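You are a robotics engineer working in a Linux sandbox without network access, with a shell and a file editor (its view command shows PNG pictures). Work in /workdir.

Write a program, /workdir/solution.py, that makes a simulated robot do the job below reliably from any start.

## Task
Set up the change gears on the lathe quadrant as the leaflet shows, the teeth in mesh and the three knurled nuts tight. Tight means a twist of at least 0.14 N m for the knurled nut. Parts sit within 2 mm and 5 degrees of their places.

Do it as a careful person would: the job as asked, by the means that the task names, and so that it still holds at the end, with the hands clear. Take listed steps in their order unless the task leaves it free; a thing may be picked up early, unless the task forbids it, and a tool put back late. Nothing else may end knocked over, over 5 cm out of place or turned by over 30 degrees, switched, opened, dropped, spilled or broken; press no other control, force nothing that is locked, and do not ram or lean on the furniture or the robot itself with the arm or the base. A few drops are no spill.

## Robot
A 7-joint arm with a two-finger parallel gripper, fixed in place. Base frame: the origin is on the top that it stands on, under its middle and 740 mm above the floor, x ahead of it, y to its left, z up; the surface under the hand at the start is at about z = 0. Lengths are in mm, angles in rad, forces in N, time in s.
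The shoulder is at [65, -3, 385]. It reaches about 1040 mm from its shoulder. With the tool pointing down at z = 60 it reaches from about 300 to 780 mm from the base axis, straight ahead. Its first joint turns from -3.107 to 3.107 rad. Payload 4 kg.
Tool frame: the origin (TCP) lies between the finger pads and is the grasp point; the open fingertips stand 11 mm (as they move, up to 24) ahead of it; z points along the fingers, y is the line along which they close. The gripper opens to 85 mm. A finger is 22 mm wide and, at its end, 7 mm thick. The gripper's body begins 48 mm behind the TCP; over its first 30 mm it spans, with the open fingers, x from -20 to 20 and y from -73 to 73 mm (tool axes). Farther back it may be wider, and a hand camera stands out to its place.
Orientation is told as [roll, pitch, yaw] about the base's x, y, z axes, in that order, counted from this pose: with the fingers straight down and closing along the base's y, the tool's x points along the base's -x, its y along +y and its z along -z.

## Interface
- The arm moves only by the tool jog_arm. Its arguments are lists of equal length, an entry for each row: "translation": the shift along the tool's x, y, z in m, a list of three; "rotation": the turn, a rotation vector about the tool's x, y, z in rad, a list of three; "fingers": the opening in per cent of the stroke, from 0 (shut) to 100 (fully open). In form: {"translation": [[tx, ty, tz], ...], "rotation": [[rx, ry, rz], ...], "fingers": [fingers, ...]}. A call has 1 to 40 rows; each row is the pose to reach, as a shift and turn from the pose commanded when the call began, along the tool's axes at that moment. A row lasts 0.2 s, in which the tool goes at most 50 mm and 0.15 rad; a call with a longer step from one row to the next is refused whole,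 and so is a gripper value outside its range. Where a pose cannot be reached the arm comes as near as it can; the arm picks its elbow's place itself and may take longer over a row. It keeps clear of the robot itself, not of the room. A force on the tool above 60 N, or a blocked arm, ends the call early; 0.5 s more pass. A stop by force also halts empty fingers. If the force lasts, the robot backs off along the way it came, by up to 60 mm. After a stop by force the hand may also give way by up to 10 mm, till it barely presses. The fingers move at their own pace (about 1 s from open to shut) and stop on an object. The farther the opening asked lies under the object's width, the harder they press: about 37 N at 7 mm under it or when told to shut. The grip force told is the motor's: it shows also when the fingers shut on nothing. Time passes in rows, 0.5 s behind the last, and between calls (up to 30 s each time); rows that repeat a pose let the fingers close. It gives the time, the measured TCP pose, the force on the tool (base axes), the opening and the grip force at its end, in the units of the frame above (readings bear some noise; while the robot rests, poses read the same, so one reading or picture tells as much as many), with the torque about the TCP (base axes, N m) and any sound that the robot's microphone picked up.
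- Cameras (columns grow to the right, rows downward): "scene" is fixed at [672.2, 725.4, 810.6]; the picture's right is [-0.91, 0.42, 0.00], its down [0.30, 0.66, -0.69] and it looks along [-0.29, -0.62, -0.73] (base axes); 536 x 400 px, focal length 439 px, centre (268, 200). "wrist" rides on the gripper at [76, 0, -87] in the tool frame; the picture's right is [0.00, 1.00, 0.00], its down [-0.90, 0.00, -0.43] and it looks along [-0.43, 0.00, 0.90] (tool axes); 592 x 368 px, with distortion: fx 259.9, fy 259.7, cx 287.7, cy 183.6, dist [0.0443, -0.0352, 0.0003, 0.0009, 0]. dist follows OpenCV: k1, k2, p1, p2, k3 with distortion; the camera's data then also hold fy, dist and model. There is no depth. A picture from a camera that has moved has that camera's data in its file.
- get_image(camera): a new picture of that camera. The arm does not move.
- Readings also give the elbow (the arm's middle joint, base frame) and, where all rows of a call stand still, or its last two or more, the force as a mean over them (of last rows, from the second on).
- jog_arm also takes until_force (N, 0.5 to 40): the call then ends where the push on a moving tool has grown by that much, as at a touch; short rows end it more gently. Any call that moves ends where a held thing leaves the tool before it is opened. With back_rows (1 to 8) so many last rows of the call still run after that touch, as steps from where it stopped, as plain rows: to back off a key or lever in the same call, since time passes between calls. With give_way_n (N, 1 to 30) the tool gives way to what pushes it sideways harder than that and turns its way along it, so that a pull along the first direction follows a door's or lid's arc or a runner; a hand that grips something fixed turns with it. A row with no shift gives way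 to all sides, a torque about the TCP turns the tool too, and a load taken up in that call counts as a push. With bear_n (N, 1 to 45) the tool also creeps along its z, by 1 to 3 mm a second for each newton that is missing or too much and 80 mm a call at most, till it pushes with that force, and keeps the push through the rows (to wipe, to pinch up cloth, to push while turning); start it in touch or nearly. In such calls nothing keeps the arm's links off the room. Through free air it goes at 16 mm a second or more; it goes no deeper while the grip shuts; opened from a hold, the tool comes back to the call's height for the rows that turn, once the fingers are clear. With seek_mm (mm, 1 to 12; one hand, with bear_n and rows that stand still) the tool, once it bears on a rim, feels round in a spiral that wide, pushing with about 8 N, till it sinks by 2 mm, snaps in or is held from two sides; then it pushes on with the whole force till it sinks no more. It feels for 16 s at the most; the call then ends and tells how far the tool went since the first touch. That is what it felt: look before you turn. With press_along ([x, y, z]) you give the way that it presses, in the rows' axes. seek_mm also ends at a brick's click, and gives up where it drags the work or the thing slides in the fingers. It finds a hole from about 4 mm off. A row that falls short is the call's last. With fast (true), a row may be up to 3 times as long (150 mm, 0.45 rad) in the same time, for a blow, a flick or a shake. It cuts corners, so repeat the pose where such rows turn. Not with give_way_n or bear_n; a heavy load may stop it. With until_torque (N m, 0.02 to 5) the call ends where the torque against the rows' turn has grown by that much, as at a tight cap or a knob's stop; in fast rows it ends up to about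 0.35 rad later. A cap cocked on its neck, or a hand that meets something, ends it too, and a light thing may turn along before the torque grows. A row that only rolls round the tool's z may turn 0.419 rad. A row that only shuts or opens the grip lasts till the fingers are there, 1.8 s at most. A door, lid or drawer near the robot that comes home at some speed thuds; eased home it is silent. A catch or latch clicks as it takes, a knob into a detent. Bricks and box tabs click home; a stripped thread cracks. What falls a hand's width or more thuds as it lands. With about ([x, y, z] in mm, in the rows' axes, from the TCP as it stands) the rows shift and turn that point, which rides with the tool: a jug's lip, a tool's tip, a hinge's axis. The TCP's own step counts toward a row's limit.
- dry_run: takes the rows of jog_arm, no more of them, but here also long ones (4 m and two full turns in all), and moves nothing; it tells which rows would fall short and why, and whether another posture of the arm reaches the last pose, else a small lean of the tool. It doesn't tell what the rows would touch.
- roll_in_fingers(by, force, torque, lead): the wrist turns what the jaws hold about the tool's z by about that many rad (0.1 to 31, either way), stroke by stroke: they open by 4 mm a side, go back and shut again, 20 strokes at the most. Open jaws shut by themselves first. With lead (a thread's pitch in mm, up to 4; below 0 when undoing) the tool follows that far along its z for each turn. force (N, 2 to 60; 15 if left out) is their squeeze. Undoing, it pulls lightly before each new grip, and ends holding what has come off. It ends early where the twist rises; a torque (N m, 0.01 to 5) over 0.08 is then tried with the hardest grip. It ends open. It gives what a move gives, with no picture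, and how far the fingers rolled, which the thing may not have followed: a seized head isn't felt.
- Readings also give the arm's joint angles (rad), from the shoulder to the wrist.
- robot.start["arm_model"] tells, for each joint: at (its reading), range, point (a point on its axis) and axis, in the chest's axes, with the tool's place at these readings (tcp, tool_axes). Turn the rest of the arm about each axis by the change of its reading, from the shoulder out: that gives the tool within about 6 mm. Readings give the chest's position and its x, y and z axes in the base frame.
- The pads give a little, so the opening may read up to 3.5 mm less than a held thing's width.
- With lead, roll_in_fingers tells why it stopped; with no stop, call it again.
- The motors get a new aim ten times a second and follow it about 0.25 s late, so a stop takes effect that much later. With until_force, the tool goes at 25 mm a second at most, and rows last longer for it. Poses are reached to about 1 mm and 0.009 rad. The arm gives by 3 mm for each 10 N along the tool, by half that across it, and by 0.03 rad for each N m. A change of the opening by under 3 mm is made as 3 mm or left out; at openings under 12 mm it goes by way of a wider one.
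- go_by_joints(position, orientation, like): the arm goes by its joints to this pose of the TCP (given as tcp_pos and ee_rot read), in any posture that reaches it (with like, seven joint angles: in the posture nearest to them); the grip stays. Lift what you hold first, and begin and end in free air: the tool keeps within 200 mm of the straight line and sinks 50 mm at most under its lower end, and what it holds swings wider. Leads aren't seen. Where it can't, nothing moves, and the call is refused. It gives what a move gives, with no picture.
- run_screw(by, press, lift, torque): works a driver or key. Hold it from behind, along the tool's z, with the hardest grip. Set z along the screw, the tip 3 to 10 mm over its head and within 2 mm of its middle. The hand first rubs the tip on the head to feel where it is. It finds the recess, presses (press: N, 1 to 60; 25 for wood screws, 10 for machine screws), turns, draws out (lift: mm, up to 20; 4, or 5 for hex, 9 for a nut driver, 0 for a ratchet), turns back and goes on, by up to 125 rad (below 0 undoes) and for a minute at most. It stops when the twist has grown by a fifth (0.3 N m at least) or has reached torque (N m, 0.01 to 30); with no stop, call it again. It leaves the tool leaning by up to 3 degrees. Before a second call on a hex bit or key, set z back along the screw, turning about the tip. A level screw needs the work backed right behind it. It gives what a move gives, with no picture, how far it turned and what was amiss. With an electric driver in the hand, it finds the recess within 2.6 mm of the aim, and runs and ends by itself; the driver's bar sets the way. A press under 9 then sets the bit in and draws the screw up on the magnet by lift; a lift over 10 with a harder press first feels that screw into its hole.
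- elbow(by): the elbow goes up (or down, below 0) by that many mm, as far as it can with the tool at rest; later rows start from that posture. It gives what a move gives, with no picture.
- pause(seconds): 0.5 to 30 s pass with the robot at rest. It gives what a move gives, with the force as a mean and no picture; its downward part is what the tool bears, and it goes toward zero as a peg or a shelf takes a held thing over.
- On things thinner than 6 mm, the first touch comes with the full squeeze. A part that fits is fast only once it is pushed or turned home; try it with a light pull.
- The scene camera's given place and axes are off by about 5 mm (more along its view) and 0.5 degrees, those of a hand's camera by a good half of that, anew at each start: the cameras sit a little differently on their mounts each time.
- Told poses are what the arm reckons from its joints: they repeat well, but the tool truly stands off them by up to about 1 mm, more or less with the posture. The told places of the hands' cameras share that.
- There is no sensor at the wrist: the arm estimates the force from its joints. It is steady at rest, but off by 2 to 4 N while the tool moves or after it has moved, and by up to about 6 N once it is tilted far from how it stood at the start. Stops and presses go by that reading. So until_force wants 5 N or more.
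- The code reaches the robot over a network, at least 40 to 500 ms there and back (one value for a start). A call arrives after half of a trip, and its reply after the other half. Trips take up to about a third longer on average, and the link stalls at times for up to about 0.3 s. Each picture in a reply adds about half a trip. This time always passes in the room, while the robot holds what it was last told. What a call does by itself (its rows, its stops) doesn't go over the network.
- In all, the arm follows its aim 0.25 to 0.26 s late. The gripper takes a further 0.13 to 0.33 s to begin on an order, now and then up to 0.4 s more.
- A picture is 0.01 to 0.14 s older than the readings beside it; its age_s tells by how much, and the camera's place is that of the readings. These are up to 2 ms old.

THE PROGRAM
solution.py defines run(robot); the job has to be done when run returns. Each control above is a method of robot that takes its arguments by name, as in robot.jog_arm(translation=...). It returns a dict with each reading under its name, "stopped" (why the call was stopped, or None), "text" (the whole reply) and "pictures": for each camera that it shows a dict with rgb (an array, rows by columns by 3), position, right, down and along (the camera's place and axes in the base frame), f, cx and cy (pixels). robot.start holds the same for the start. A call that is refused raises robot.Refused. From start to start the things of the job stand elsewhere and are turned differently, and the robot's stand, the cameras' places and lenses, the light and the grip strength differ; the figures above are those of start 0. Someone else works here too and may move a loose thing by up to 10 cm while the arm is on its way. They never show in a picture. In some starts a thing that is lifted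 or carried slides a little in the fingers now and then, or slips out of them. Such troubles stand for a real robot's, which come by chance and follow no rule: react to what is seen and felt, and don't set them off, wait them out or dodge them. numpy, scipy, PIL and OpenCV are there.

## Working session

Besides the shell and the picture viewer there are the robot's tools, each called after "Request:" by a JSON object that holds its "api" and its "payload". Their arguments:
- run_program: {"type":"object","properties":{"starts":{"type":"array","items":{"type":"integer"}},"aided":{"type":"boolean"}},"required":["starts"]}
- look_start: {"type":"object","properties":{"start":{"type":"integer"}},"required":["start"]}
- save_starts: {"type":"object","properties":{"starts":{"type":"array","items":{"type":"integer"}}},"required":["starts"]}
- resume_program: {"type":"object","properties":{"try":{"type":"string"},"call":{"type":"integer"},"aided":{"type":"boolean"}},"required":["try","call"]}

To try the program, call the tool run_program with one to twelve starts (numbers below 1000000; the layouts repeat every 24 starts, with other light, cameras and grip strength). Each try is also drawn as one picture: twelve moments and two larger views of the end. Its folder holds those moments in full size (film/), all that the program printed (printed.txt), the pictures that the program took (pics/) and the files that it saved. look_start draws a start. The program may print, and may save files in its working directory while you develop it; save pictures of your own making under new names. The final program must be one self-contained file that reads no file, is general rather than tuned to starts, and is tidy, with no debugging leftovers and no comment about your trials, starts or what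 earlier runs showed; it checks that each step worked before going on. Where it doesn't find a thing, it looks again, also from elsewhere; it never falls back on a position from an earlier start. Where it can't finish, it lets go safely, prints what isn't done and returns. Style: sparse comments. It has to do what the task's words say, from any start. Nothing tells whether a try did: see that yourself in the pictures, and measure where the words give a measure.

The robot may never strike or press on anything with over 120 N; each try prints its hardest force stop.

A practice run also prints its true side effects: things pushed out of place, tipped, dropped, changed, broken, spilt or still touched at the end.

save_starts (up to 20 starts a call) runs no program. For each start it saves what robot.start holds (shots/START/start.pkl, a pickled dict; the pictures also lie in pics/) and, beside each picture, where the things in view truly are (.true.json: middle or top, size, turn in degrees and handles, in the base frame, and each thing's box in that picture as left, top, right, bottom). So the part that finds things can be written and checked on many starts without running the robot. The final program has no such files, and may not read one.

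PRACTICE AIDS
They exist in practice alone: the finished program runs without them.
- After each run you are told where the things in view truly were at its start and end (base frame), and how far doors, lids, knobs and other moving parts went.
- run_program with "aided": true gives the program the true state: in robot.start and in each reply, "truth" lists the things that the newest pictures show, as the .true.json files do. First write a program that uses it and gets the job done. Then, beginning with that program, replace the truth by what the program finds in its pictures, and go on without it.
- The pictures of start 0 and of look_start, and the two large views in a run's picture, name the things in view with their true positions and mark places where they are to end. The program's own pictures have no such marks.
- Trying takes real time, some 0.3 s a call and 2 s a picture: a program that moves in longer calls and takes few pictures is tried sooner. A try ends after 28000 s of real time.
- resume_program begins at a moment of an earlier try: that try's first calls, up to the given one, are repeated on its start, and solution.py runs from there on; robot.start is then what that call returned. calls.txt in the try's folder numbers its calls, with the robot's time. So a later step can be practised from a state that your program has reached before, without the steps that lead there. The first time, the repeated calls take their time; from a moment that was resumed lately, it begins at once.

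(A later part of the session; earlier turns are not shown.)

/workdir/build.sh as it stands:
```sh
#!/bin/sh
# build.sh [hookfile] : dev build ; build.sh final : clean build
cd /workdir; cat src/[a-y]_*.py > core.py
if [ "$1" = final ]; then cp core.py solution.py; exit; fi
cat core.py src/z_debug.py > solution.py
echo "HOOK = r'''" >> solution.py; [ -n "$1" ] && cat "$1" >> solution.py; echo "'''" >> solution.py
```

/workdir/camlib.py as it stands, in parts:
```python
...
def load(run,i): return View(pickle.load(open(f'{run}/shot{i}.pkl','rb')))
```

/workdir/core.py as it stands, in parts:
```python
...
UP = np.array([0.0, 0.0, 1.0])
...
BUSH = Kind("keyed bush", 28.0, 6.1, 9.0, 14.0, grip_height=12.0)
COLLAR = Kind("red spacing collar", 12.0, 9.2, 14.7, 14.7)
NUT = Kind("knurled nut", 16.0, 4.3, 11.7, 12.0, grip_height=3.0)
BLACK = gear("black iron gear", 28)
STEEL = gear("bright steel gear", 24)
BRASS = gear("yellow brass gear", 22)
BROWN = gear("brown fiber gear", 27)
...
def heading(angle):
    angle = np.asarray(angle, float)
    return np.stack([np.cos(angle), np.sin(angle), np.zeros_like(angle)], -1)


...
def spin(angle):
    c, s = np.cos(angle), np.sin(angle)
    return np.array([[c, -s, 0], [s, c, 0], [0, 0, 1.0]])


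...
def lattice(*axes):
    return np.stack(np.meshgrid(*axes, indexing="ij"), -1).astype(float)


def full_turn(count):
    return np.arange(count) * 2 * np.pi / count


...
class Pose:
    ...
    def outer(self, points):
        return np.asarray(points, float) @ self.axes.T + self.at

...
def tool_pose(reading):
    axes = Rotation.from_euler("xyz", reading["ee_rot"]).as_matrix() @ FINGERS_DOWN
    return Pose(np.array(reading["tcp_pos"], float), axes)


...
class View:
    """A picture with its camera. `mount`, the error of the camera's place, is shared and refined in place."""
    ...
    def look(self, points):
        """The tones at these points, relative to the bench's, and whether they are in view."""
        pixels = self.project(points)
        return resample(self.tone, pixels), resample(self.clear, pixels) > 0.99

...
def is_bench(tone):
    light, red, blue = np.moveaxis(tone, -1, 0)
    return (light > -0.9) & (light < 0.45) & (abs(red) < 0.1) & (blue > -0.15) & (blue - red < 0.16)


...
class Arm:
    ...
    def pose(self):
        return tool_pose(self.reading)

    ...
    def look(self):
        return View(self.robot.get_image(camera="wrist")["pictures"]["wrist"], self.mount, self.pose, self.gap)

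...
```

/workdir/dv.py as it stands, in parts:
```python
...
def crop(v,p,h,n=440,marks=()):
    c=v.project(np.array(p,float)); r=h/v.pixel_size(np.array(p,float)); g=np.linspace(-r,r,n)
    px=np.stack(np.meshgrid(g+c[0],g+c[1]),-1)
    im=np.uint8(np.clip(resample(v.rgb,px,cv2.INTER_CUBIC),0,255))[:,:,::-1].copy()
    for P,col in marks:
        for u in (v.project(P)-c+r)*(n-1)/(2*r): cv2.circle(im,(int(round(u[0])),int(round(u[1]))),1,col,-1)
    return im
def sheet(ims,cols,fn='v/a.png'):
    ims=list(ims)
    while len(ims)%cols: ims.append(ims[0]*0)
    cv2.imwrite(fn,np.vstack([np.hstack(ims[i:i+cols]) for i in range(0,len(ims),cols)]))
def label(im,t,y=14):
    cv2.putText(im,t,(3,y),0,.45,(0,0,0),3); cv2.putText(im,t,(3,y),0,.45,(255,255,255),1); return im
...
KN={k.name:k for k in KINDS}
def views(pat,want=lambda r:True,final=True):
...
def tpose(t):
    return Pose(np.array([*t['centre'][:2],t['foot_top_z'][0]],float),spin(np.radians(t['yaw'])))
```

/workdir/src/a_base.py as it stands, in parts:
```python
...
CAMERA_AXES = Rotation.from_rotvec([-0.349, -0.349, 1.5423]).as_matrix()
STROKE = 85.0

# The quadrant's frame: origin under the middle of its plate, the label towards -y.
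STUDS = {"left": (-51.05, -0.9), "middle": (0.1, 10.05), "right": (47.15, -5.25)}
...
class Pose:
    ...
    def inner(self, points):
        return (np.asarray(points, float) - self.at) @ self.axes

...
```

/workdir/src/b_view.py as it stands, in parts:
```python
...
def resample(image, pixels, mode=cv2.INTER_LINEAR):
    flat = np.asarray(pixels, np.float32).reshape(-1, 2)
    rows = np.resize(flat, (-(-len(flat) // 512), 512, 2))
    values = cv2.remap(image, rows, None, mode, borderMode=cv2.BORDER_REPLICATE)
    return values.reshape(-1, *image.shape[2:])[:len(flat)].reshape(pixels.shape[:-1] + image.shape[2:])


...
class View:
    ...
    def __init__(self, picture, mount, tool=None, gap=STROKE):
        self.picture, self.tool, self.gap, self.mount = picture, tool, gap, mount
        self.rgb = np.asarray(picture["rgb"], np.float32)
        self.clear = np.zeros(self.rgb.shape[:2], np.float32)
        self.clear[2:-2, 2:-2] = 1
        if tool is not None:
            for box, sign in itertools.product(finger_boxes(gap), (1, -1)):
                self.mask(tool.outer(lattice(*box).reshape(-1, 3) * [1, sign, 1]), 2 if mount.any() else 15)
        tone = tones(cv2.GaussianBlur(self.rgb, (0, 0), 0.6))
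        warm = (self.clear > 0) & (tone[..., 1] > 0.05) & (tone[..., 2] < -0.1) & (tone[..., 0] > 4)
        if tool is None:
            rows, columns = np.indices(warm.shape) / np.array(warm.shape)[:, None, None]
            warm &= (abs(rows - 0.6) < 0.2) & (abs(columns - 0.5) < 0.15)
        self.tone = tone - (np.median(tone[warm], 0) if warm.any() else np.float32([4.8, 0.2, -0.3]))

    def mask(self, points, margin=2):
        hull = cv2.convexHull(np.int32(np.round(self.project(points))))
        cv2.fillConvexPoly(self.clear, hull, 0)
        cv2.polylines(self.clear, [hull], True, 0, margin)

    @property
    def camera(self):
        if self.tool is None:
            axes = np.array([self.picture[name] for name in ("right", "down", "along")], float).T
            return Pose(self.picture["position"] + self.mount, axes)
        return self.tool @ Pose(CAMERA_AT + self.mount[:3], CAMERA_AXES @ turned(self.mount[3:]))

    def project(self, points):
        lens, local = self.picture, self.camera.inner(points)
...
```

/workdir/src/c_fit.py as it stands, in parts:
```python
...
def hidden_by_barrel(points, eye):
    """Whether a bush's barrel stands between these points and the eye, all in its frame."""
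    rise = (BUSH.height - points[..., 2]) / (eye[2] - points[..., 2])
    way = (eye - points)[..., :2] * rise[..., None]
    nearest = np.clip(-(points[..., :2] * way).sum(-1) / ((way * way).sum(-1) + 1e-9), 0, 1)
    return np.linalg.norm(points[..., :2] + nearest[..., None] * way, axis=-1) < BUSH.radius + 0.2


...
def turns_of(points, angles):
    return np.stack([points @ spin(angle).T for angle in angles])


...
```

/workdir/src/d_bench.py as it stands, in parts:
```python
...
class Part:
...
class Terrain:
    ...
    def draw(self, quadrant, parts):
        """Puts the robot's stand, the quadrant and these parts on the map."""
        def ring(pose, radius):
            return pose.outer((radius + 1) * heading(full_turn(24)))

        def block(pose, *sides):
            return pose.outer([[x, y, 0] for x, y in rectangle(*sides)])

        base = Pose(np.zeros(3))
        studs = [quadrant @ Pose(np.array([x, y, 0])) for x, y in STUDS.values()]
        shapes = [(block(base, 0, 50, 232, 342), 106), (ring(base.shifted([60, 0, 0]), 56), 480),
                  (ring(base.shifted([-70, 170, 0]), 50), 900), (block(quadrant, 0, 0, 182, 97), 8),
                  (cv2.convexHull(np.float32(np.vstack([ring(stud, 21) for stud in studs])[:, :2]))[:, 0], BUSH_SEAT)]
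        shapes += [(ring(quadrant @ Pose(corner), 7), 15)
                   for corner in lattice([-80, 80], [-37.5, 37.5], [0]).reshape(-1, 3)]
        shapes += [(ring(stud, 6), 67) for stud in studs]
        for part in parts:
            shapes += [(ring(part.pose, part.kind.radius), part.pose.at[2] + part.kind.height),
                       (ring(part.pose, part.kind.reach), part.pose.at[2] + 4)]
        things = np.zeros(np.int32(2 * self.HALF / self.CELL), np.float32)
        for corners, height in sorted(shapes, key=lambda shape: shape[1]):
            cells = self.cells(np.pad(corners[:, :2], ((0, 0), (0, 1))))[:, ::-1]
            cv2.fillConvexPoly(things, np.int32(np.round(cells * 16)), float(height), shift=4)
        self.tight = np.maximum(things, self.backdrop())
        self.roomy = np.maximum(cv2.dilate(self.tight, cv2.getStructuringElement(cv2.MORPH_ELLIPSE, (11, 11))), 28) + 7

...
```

View /workdir/v/a.png

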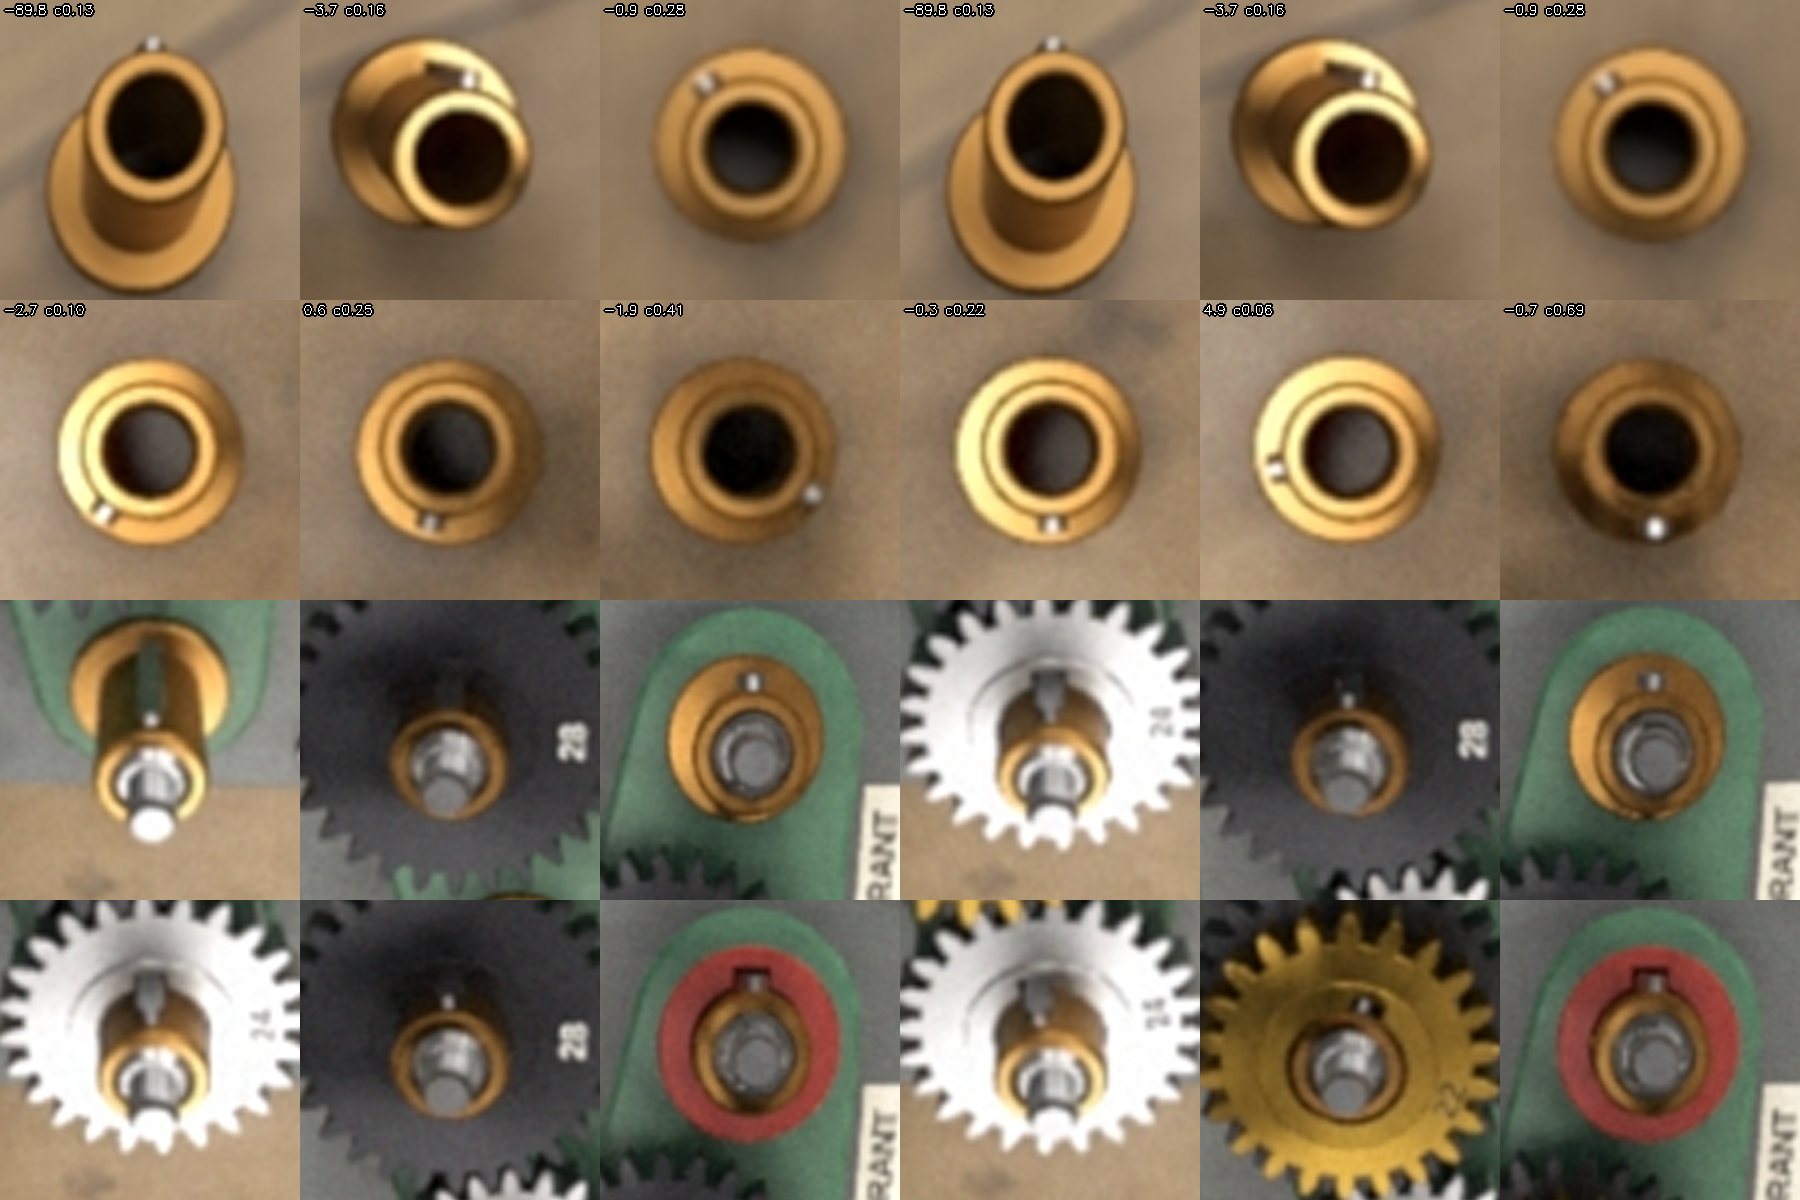

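```bash
cd /workdir; cat > ed.py <<'E'
def sub(f,a,b):
    f='/workdir/src/'+f; s=open(f).read(); assert s.count(a)==1,(f,s.count(a),a); open(f,'w').write(s.replace(a,b))
def between(f,a,b,new):
    f='/workdir/src/'+f; s=open(f).read(); i=s.index(a); j=s.index(b,i+1) if b else len(s); open(f,'w').write(s[:i]+new+s[j:])
E
python - <<'E'
from ed import *
between('d_bench.py','def spot_parts','class Terrain','''def ramp(value, zero, one):
    return np.clip((value - zero) / (one - zero), 0, 1).astype(np.float32)


def colour_maps(tone):
    """For each kind, how much each spot has its colour."""
    light, red, blue = np.moveaxis(tone, -1, 0)
    grey = ramp(blue - red, 0.14, 0.28) * ramp(red, -0.36, -0.28)
    yellow = ramp(blue, -0.08, -0.24)
    return {BUSH: ramp(red - blue, 0.1, 0.3) * ramp(blue, 0.02, -0.06), COLLAR: ramp(red + blue, 0.2, 0.4) * ramp(red, 0.12, 0.25),
            NUT: grey, BLACK: np.maximum(grey * ramp(light, 1.2, -0.2), ramp(light, -0.8, -1.2) * ramp(blue - red, -0.1, 0.1)),
            STEEL: grey * ramp(light, -1.4, -0.3), BRASS: np.maximum(yellow, 0.6 * ramp(light, 0.35, 0.5)),
            BROWN: ramp(red + blue, 0.05, 0.14) * ramp(red, 0.0, 0.05) * ramp(red, 0.4, 0.28)}


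def spot_parts(view, quadrant):
    """Loose parts in a picture, roughly, by colour and size."""
    cell = 1.5
    plane = lattice(np.arange(-540, 640, cell), np.arange(-420, 440, cell), [11.0])[:, :, 0]
    rows, columns = np.nonzero(view.look(quadrant.outer(plane[::8, ::8]))[1])
    if not len(rows):
        return []
    plane = plane[rows.min() * 8:rows.max() * 8 + 8, columns.min() * 8:columns.max() * 8 + 8]
    tone, seen = view.look(quadrant.outer(plane))
    on_plate = (abs(plane[..., 0]) < 91) & (abs(plane[..., 1]) < 48.5)
    seen, bench = np.float32(seen & ~on_plate), np.float32(is_bench(tone))
    distance = np.linalg.norm(lattice(*[np.arange(-30, 31) * cell] * 2), axis=-1)

    def mean(values, inner, outer, least):
        ring = np.float32((distance >= inner) & (distance < outer))
        total, cover = (cv2.filter2D(image, -1, ring / ring.sum(), borderType=cv2.BORDER_CONSTANT)
                        for image in (values * seen, seen))
        return total / np.maximum(cover, least)

    found = []
    for kind, colour in colour_maps(tone).items():
        edge = kind.teeth - 1.5 if kind.teeth else kind.reach - 1.5
        face = (mean(colour, kind.bore + 1, edge, 0.85) + mean(colour, edge - 3, edge, 0.85)) / 2
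        beyond = mean(colour, kind.reach + 1.5, kind.reach + 7, 0.3)
        around = mean(bench, kind.reach + 6, kind.reach + 14, 0.3)
        score = (face - beyond) * ramp(around, 0.1, 0.6)
        peaks = (score > 0.3) & (score == cv2.dilate(score, np.ones((9, 9))))
        found += [Part(kind, Pose(quadrant.outer(point) * [1, 1, 0]), float(value))
                  for point, value in zip(plane[peaks], score[peaks])]
    parts = []
    for part in sorted(found, key=lambda part: -part.score - 0.1 * bool(part.kind.teeth)):
        if all(np.linalg.norm(part.pose.at - other.pose.at) > part.kind.radius + other.kind.radius - 4
               for other in parts):
            parts.append(part)
    return parts


''')
between('c_fit.py','    greys = []','    best = angles[score.argmax()]','''    points = turns_of(key, angles)
    tone, seen = view.look(pose.outer(points))
    weight = weight * seen * ~hidden_by_barrel(points, eye)
    left, right = (tone - view.look(pose.outer(turns_of(key, angles + aside)))[0] for aside in (0.42, -0.42))
    greyer = np.sort([left[..., 2] - left[..., 1], right[..., 2] - right[..., 1]], 0)
    stands_out = np.maximum(np.minimum(left, right), -np.maximum(left, right))[..., 0]
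    votes = np.clip(0.7 * greyer[0] + 0.3 * greyer[1], -1, 1) + 0.4 * np.clip(stands_out, 0, 0.5)
    score = (weight * votes).sum(1) / (weight.sum(1) + 2)
''')
E
sh build.sh; cat > t8.py <<'E'
from dv import *
import json,sys,time,collections
Q=pickle.load(open('Q.pkl','rb'))
def starts():
    for s in range(40):
        d=pickle.load(open(f'shots/{s}/start.pkl','rb'))
        for cam in ('scene','wrist'):
            v=View(d['pictures'][cam],np.zeros(3)) if cam=='scene' else View(d['pictures'][cam],np.zeros(6),tool_pose(d),85)
            v.truth=json.load(open(f'shots/{s}/pics/000_{cam}.true.json'))['things']; k=s if s in Q else s+24; v.q=Pose(Q[k][0],spin(Q[k][1])); v.r=dict(run=s,n=0,who='start'); yield v
ims=[];C=collections.Counter();t0=time.time();n=0
src=starts() if sys.argv[1]=='s' else views(sys.argv[1],lambda r:r['who'] in('find','survey','find_quadrant'))
for v in src:
    cam='scene' if v.tool is None else 'wrist'; n+=1
    P=spot_parts(v,v.q); used=set(); tol=25 if cam=='wrist' else 45
    for t in v.truth:
        if t['name'] not in KN or t['foot_top_z'][0]>3: continue
        p=tpose(t); k=KN[t['name']]; near=sorted([x for x in P if np.linalg.norm(x.pose.at-p.at)<tol],key=lambda x:np.linalg.norm(x.pose.at-p.at))[:1]; used|={id(x) for x in near}
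        if not v.look(p.outer((k.reach+3)*heading(full_turn(12))+10*UP))[1].all(): continue
        r='ok' if near and near[0].kind is k else 'wrong' if near else 'miss'; C[cam,r]+=1
        if r!='ok' and cam in sys.argv[2]: ims.append(label(crop(v,p.at+8*UP,50,200),f"{v.r['run']}.{v.r['n']} {k.name[:5]} "+(f'{near[0].kind.name[:5]} {near[0].score:.2f}' if near else 'MISS')))
    for x in P:
        if id(x) not in used:
            C[cam,'false']+=1
            if cam in sys.argv[2] and x.score>.4: ims.append(label(crop(v,x.pose.at+8*UP,50,200),f"{v.r['run']}.{v.r['n']} F {x.kind.name[:5]} {x.score:.2f}"))
print(sorted(C.items()),(time.time()-t0)/n,len(ims)); sheet(ims[:63],9)
E
python t8.py s wrist
```

```text
[(('scene', 'false'), 780), (('scene', 'ok'), 480), (('wrist', 'false'), 327), (('wrist', 'miss'), 1), (('wrist', 'ok'), 274)] 0.5880624651908875 138
```

View /workdir/v/a.png

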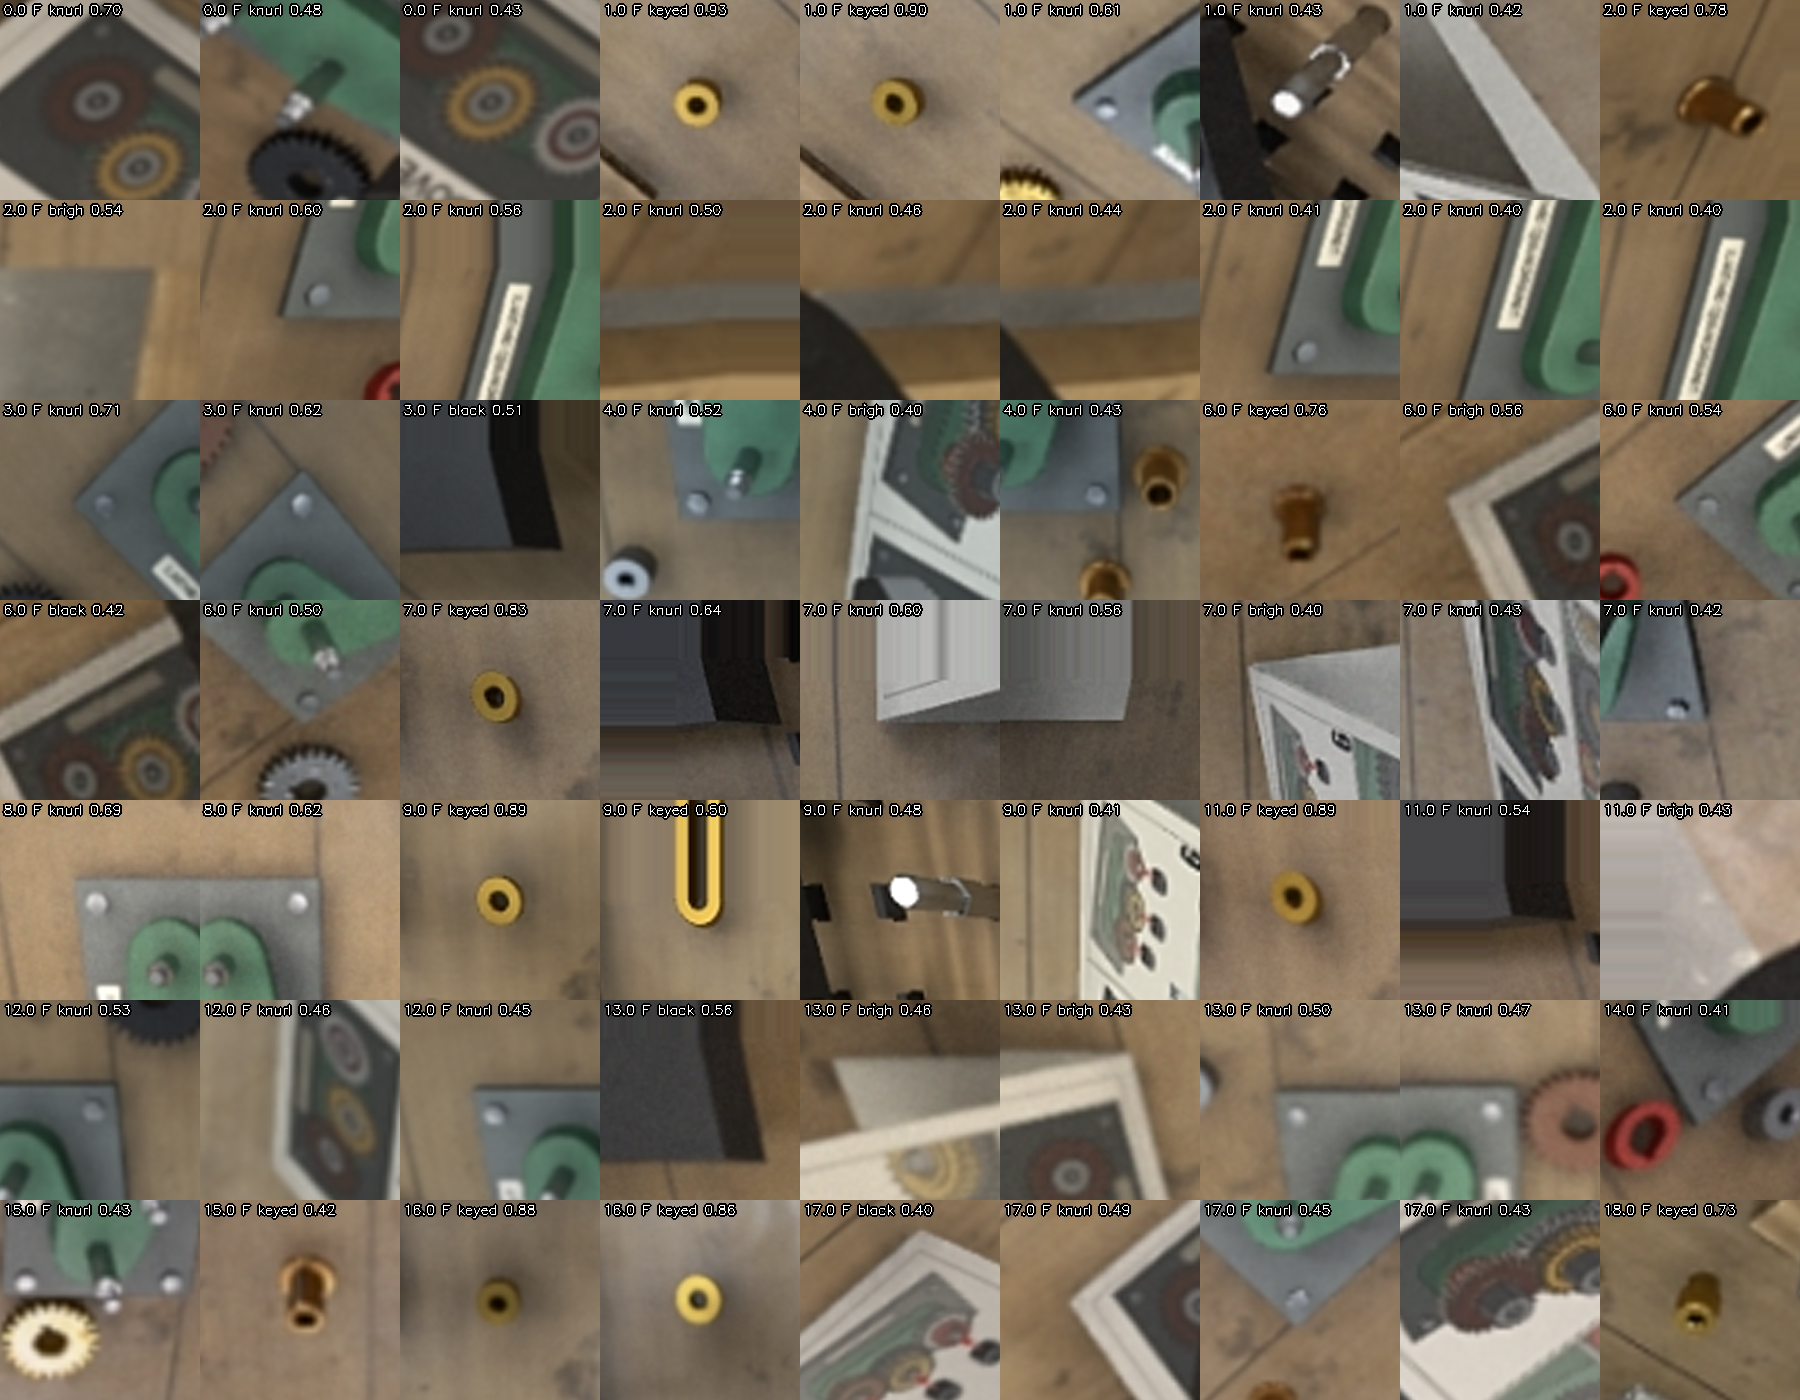

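```bash
cd /workdir; python - <<'E'
from ed import *
between('d_bench.py','    tone, seen = view.look(quadrant.outer(plane))','    distance =','''    points = quadrant.outer(plane)
    tone, seen = view.look(points)
    bench = np.float32(is_bench(tone))
    large = cv2.morphologyEx(np.uint8(bench == 0), cv2.MORPH_OPEN, np.ones((49, 49)))
    fixtures = np.zeros_like(view.clear)
    for corners in (quadrant.outer(lattice([-91, 91], [-48.5, 48.5], [0, 8])), lattice(*STAND),
                    quadrant.outer(lattice([-79, 79], [-35, 41], [40, 55])),
                    quadrant.outer(lattice([-64, 60], [-18, 23], [55, 72]))):
        if view.camera.inner(corners)[..., 2].min() > 10:
            cv2.fillConvexPoly(fixtures, view.hull(corners), 1)
    seen = np.float32(seen & (resample(fixtures, view.project(points)) < 0.5))
''')
sub('d_bench.py','''        score = (face - beyond) * ramp(around, 0.1, 0.6)
''','''        score = (face - beyond) * ramp(around, 0.1, 0.7) * (1 - large / 2)
''')
sub('d_bench.py','''found += [Part(kind, Pose(quadrant.outer(point) * [1, 1, 0]), float(value))
                  for point, value in zip(plane[peaks], score[peaks])]''','''found += [Part(kind, Pose(point * [1, 1, 0]), float(value))
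                  for point, value in zip(points[peaks], score[peaks])]''')
between('d_bench.py','    yellow = ramp','def spot_parts','''    dark = ramp(light, -0.8, -1.2) * ramp(blue - red, -0.1, 0.1)
    return {BUSH: ramp(red - blue, 0.1, 0.3) * ramp(blue, 0.02, -0.06) * ramp(red + blue / 4, -0.2, 0.03),
            COLLAR: ramp(red + blue, 0.2, 0.4) * ramp(red, 0.12, 0.25),
            NUT: grey,
            BLACK: np.maximum(grey * ramp(light, 1.2, -0.2), dark),
            STEEL: grey * ramp(light, -1.4, -0.3),
            BRASS: np.maximum(ramp(blue, -0.08, -0.24), 0.6 * ramp(light, 0.35, 0.5)),
            BROWN: ramp(red + blue, 0.05, 0.14) * ramp(red, 0.0, 0.05) * ramp(red, 0.4, 0.28)}


''')
between('b_view.py','    def mask(self','    @property','''    def hull(self, points):
        return cv2.convexHull(np.int32(np.round(self.project(points))).reshape(-1, 2))

    def mask(self, points, margin):
        cv2.fillConvexPoly(self.clear, self.hull(points), 0)
        cv2.polylines(self.clear, [self.hull(points)], True, 0, margin)

''')
sub('b_view.py',"lattice(*box).reshape(-1, 3) * [1, sign, 1]","lattice(*box) * [1, sign, 1]")
sub('a_base.py',"STROKE = 85.0\n","STROKE = 85.0\nSTAND = ((-116, 116), (-121, 221), (70, 104))\n")
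sub('d_bench.py',"(block(base, 0, 50, 232, 342), 106)","(lattice(*STAND)[[0, 0, 1, 1], [0, 1, 1, 0], 0], 106)")
sub('../t8.py',"        if r!='ok'","        if r=='ok': S.setdefault((cam,k.name[:5]),[]).append(near[0].score)\n        if r!='ok'")
sub('../t8.py',"ims=[];C","S={};ims=[];C")
sub('../t8.py',"print(sorted(C","for k in sorted(S): print(k,np.percentile(S[k],[0,5,25,50,100]))\nprint(sorted(C")
E
sh build.sh; python t8.py s none;  python t8.py 009 wristscene
```

```text
('scene', 'black') [0.53 0.76 0.96 0.98 1.  ]
('scene', 'brigh') [0.6  0.9  0.97 0.98 1.  ]
('scene', 'brown') [0.65 0.78 0.87 0.94 0.98]
('scene', 'keyed') [0.36 0.41 0.67 0.74 0.89]
('scene', 'knurl') [0.51 0.75 0.87 0.93 1.  ]
('scene', 'red s') [0.66 0.69 0.71 0.73 0.98]
('scene', 'yello') [0.57 0.68 0.81 0.87 1.  ]
('wrist', 'black') [0.89 0.91 0.96 0.98 1.  ]
('wrist', 'brigh') [0.82 0.85 0.98 1.   1.  ]
('wrist', 'brown') [0.91 0.95 0.96 0.98 0.99]
('wrist', 'keyed') [0.32 0.42 0.68 0.81 1.  ]
('wrist', 'knurl') [0.54 0.82 0.9  0.95 1.  ]
('wrist', 'red s') [0.68 0.71 0.77 0.84 0.99]
('wrist', 'yello') [0.43 0.64 0.88 0.98 1.  ]
[(('scene', 'false'), 422), (('scene', 'miss'), 2), (('scene', 'ok'), 478), (('wrist', 'false'), 149), (('wrist', 'miss'), 4), (('wrist', 'ok'), 271)] 0.6019451409578324 0
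('scene', 'black') [0.75 0.78 0.88 0.96 1.  ]
('scene', 'brigh') [0.97 0.97 0.97 0.98 1.  ]
('scene', 'brown') [0.31 0.41 0.79 0.96 0.98]
('scene', 'keyed') [0.45 0.46 0.48 0.63 0.81]
('scene', 'knurl') [0.58 0.58 0.76 0.86 0.94]
('scene', 'red s') [0.71 0.71 0.71 0.73 0.74]
('scene', 'yello') [0.9  0.9  0.91 0.91 1.  ]
('wrist', 'black') [0.92 0.93 0.97 0.98 0.99]
('wrist', 'brigh') [0.95 0.96 0.99 1.   1.  ]
('wrist', 'brown') [0.95 0.96 0.98 0.98 0.99]
('wrist', 'keyed') [0.56 0.59 0.79 0.81 0.98]
('wrist', 'knurl') [0.35 0.91 0.97 0.99 1.  ]
('wrist', 'red s') [0.73 0.75 0.84 0.93 1.  ]
('wrist', 'yello') [0.5  0.55 0.71 0.84 1.  ]
[(('scene', 'false'), 54), (('scene', 'miss'), 2), (('scene', 'ok'), 49), (('scene', 'wrong'), 2), (('wrist', 'false'), 82), (('wrist', 'miss'), 1), (('wrist', 'ok'), 168)] 0.29985518682570683 75Traceback (most recent call last):
  File "/workdir/t8.py", line 27, in <module>
    print(sorted(C.items()),(time.time()-t0)/n,len(ims)); sheet(ims[:63],9)
                                                          ~~~~~^^^^^^^^^^^^
  File "/workdir/dv.py", line 20, in sheet
    cv2.imwrite(fn,np.vstack([np.hstack(ims[i:i+cols]) for i in range(0,len(ims),cols)]))
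                   ~~~~~~~~~^^^^^^^^^^^^^^^^^^^^^^^^^^^^^^^^^^^^^^^^^^^^^^^^^^^^^^^^^^^^
    return _nx.concatenate(arrs, 0, dtype=dtype, casting=casting)
           ~~~~~~~~~~~~~~~^^^^^^^^^^^^^^^^^^^^^^^^^^^^^^^^^^^^^^^
ValueError: need at least one array to concatenate
```

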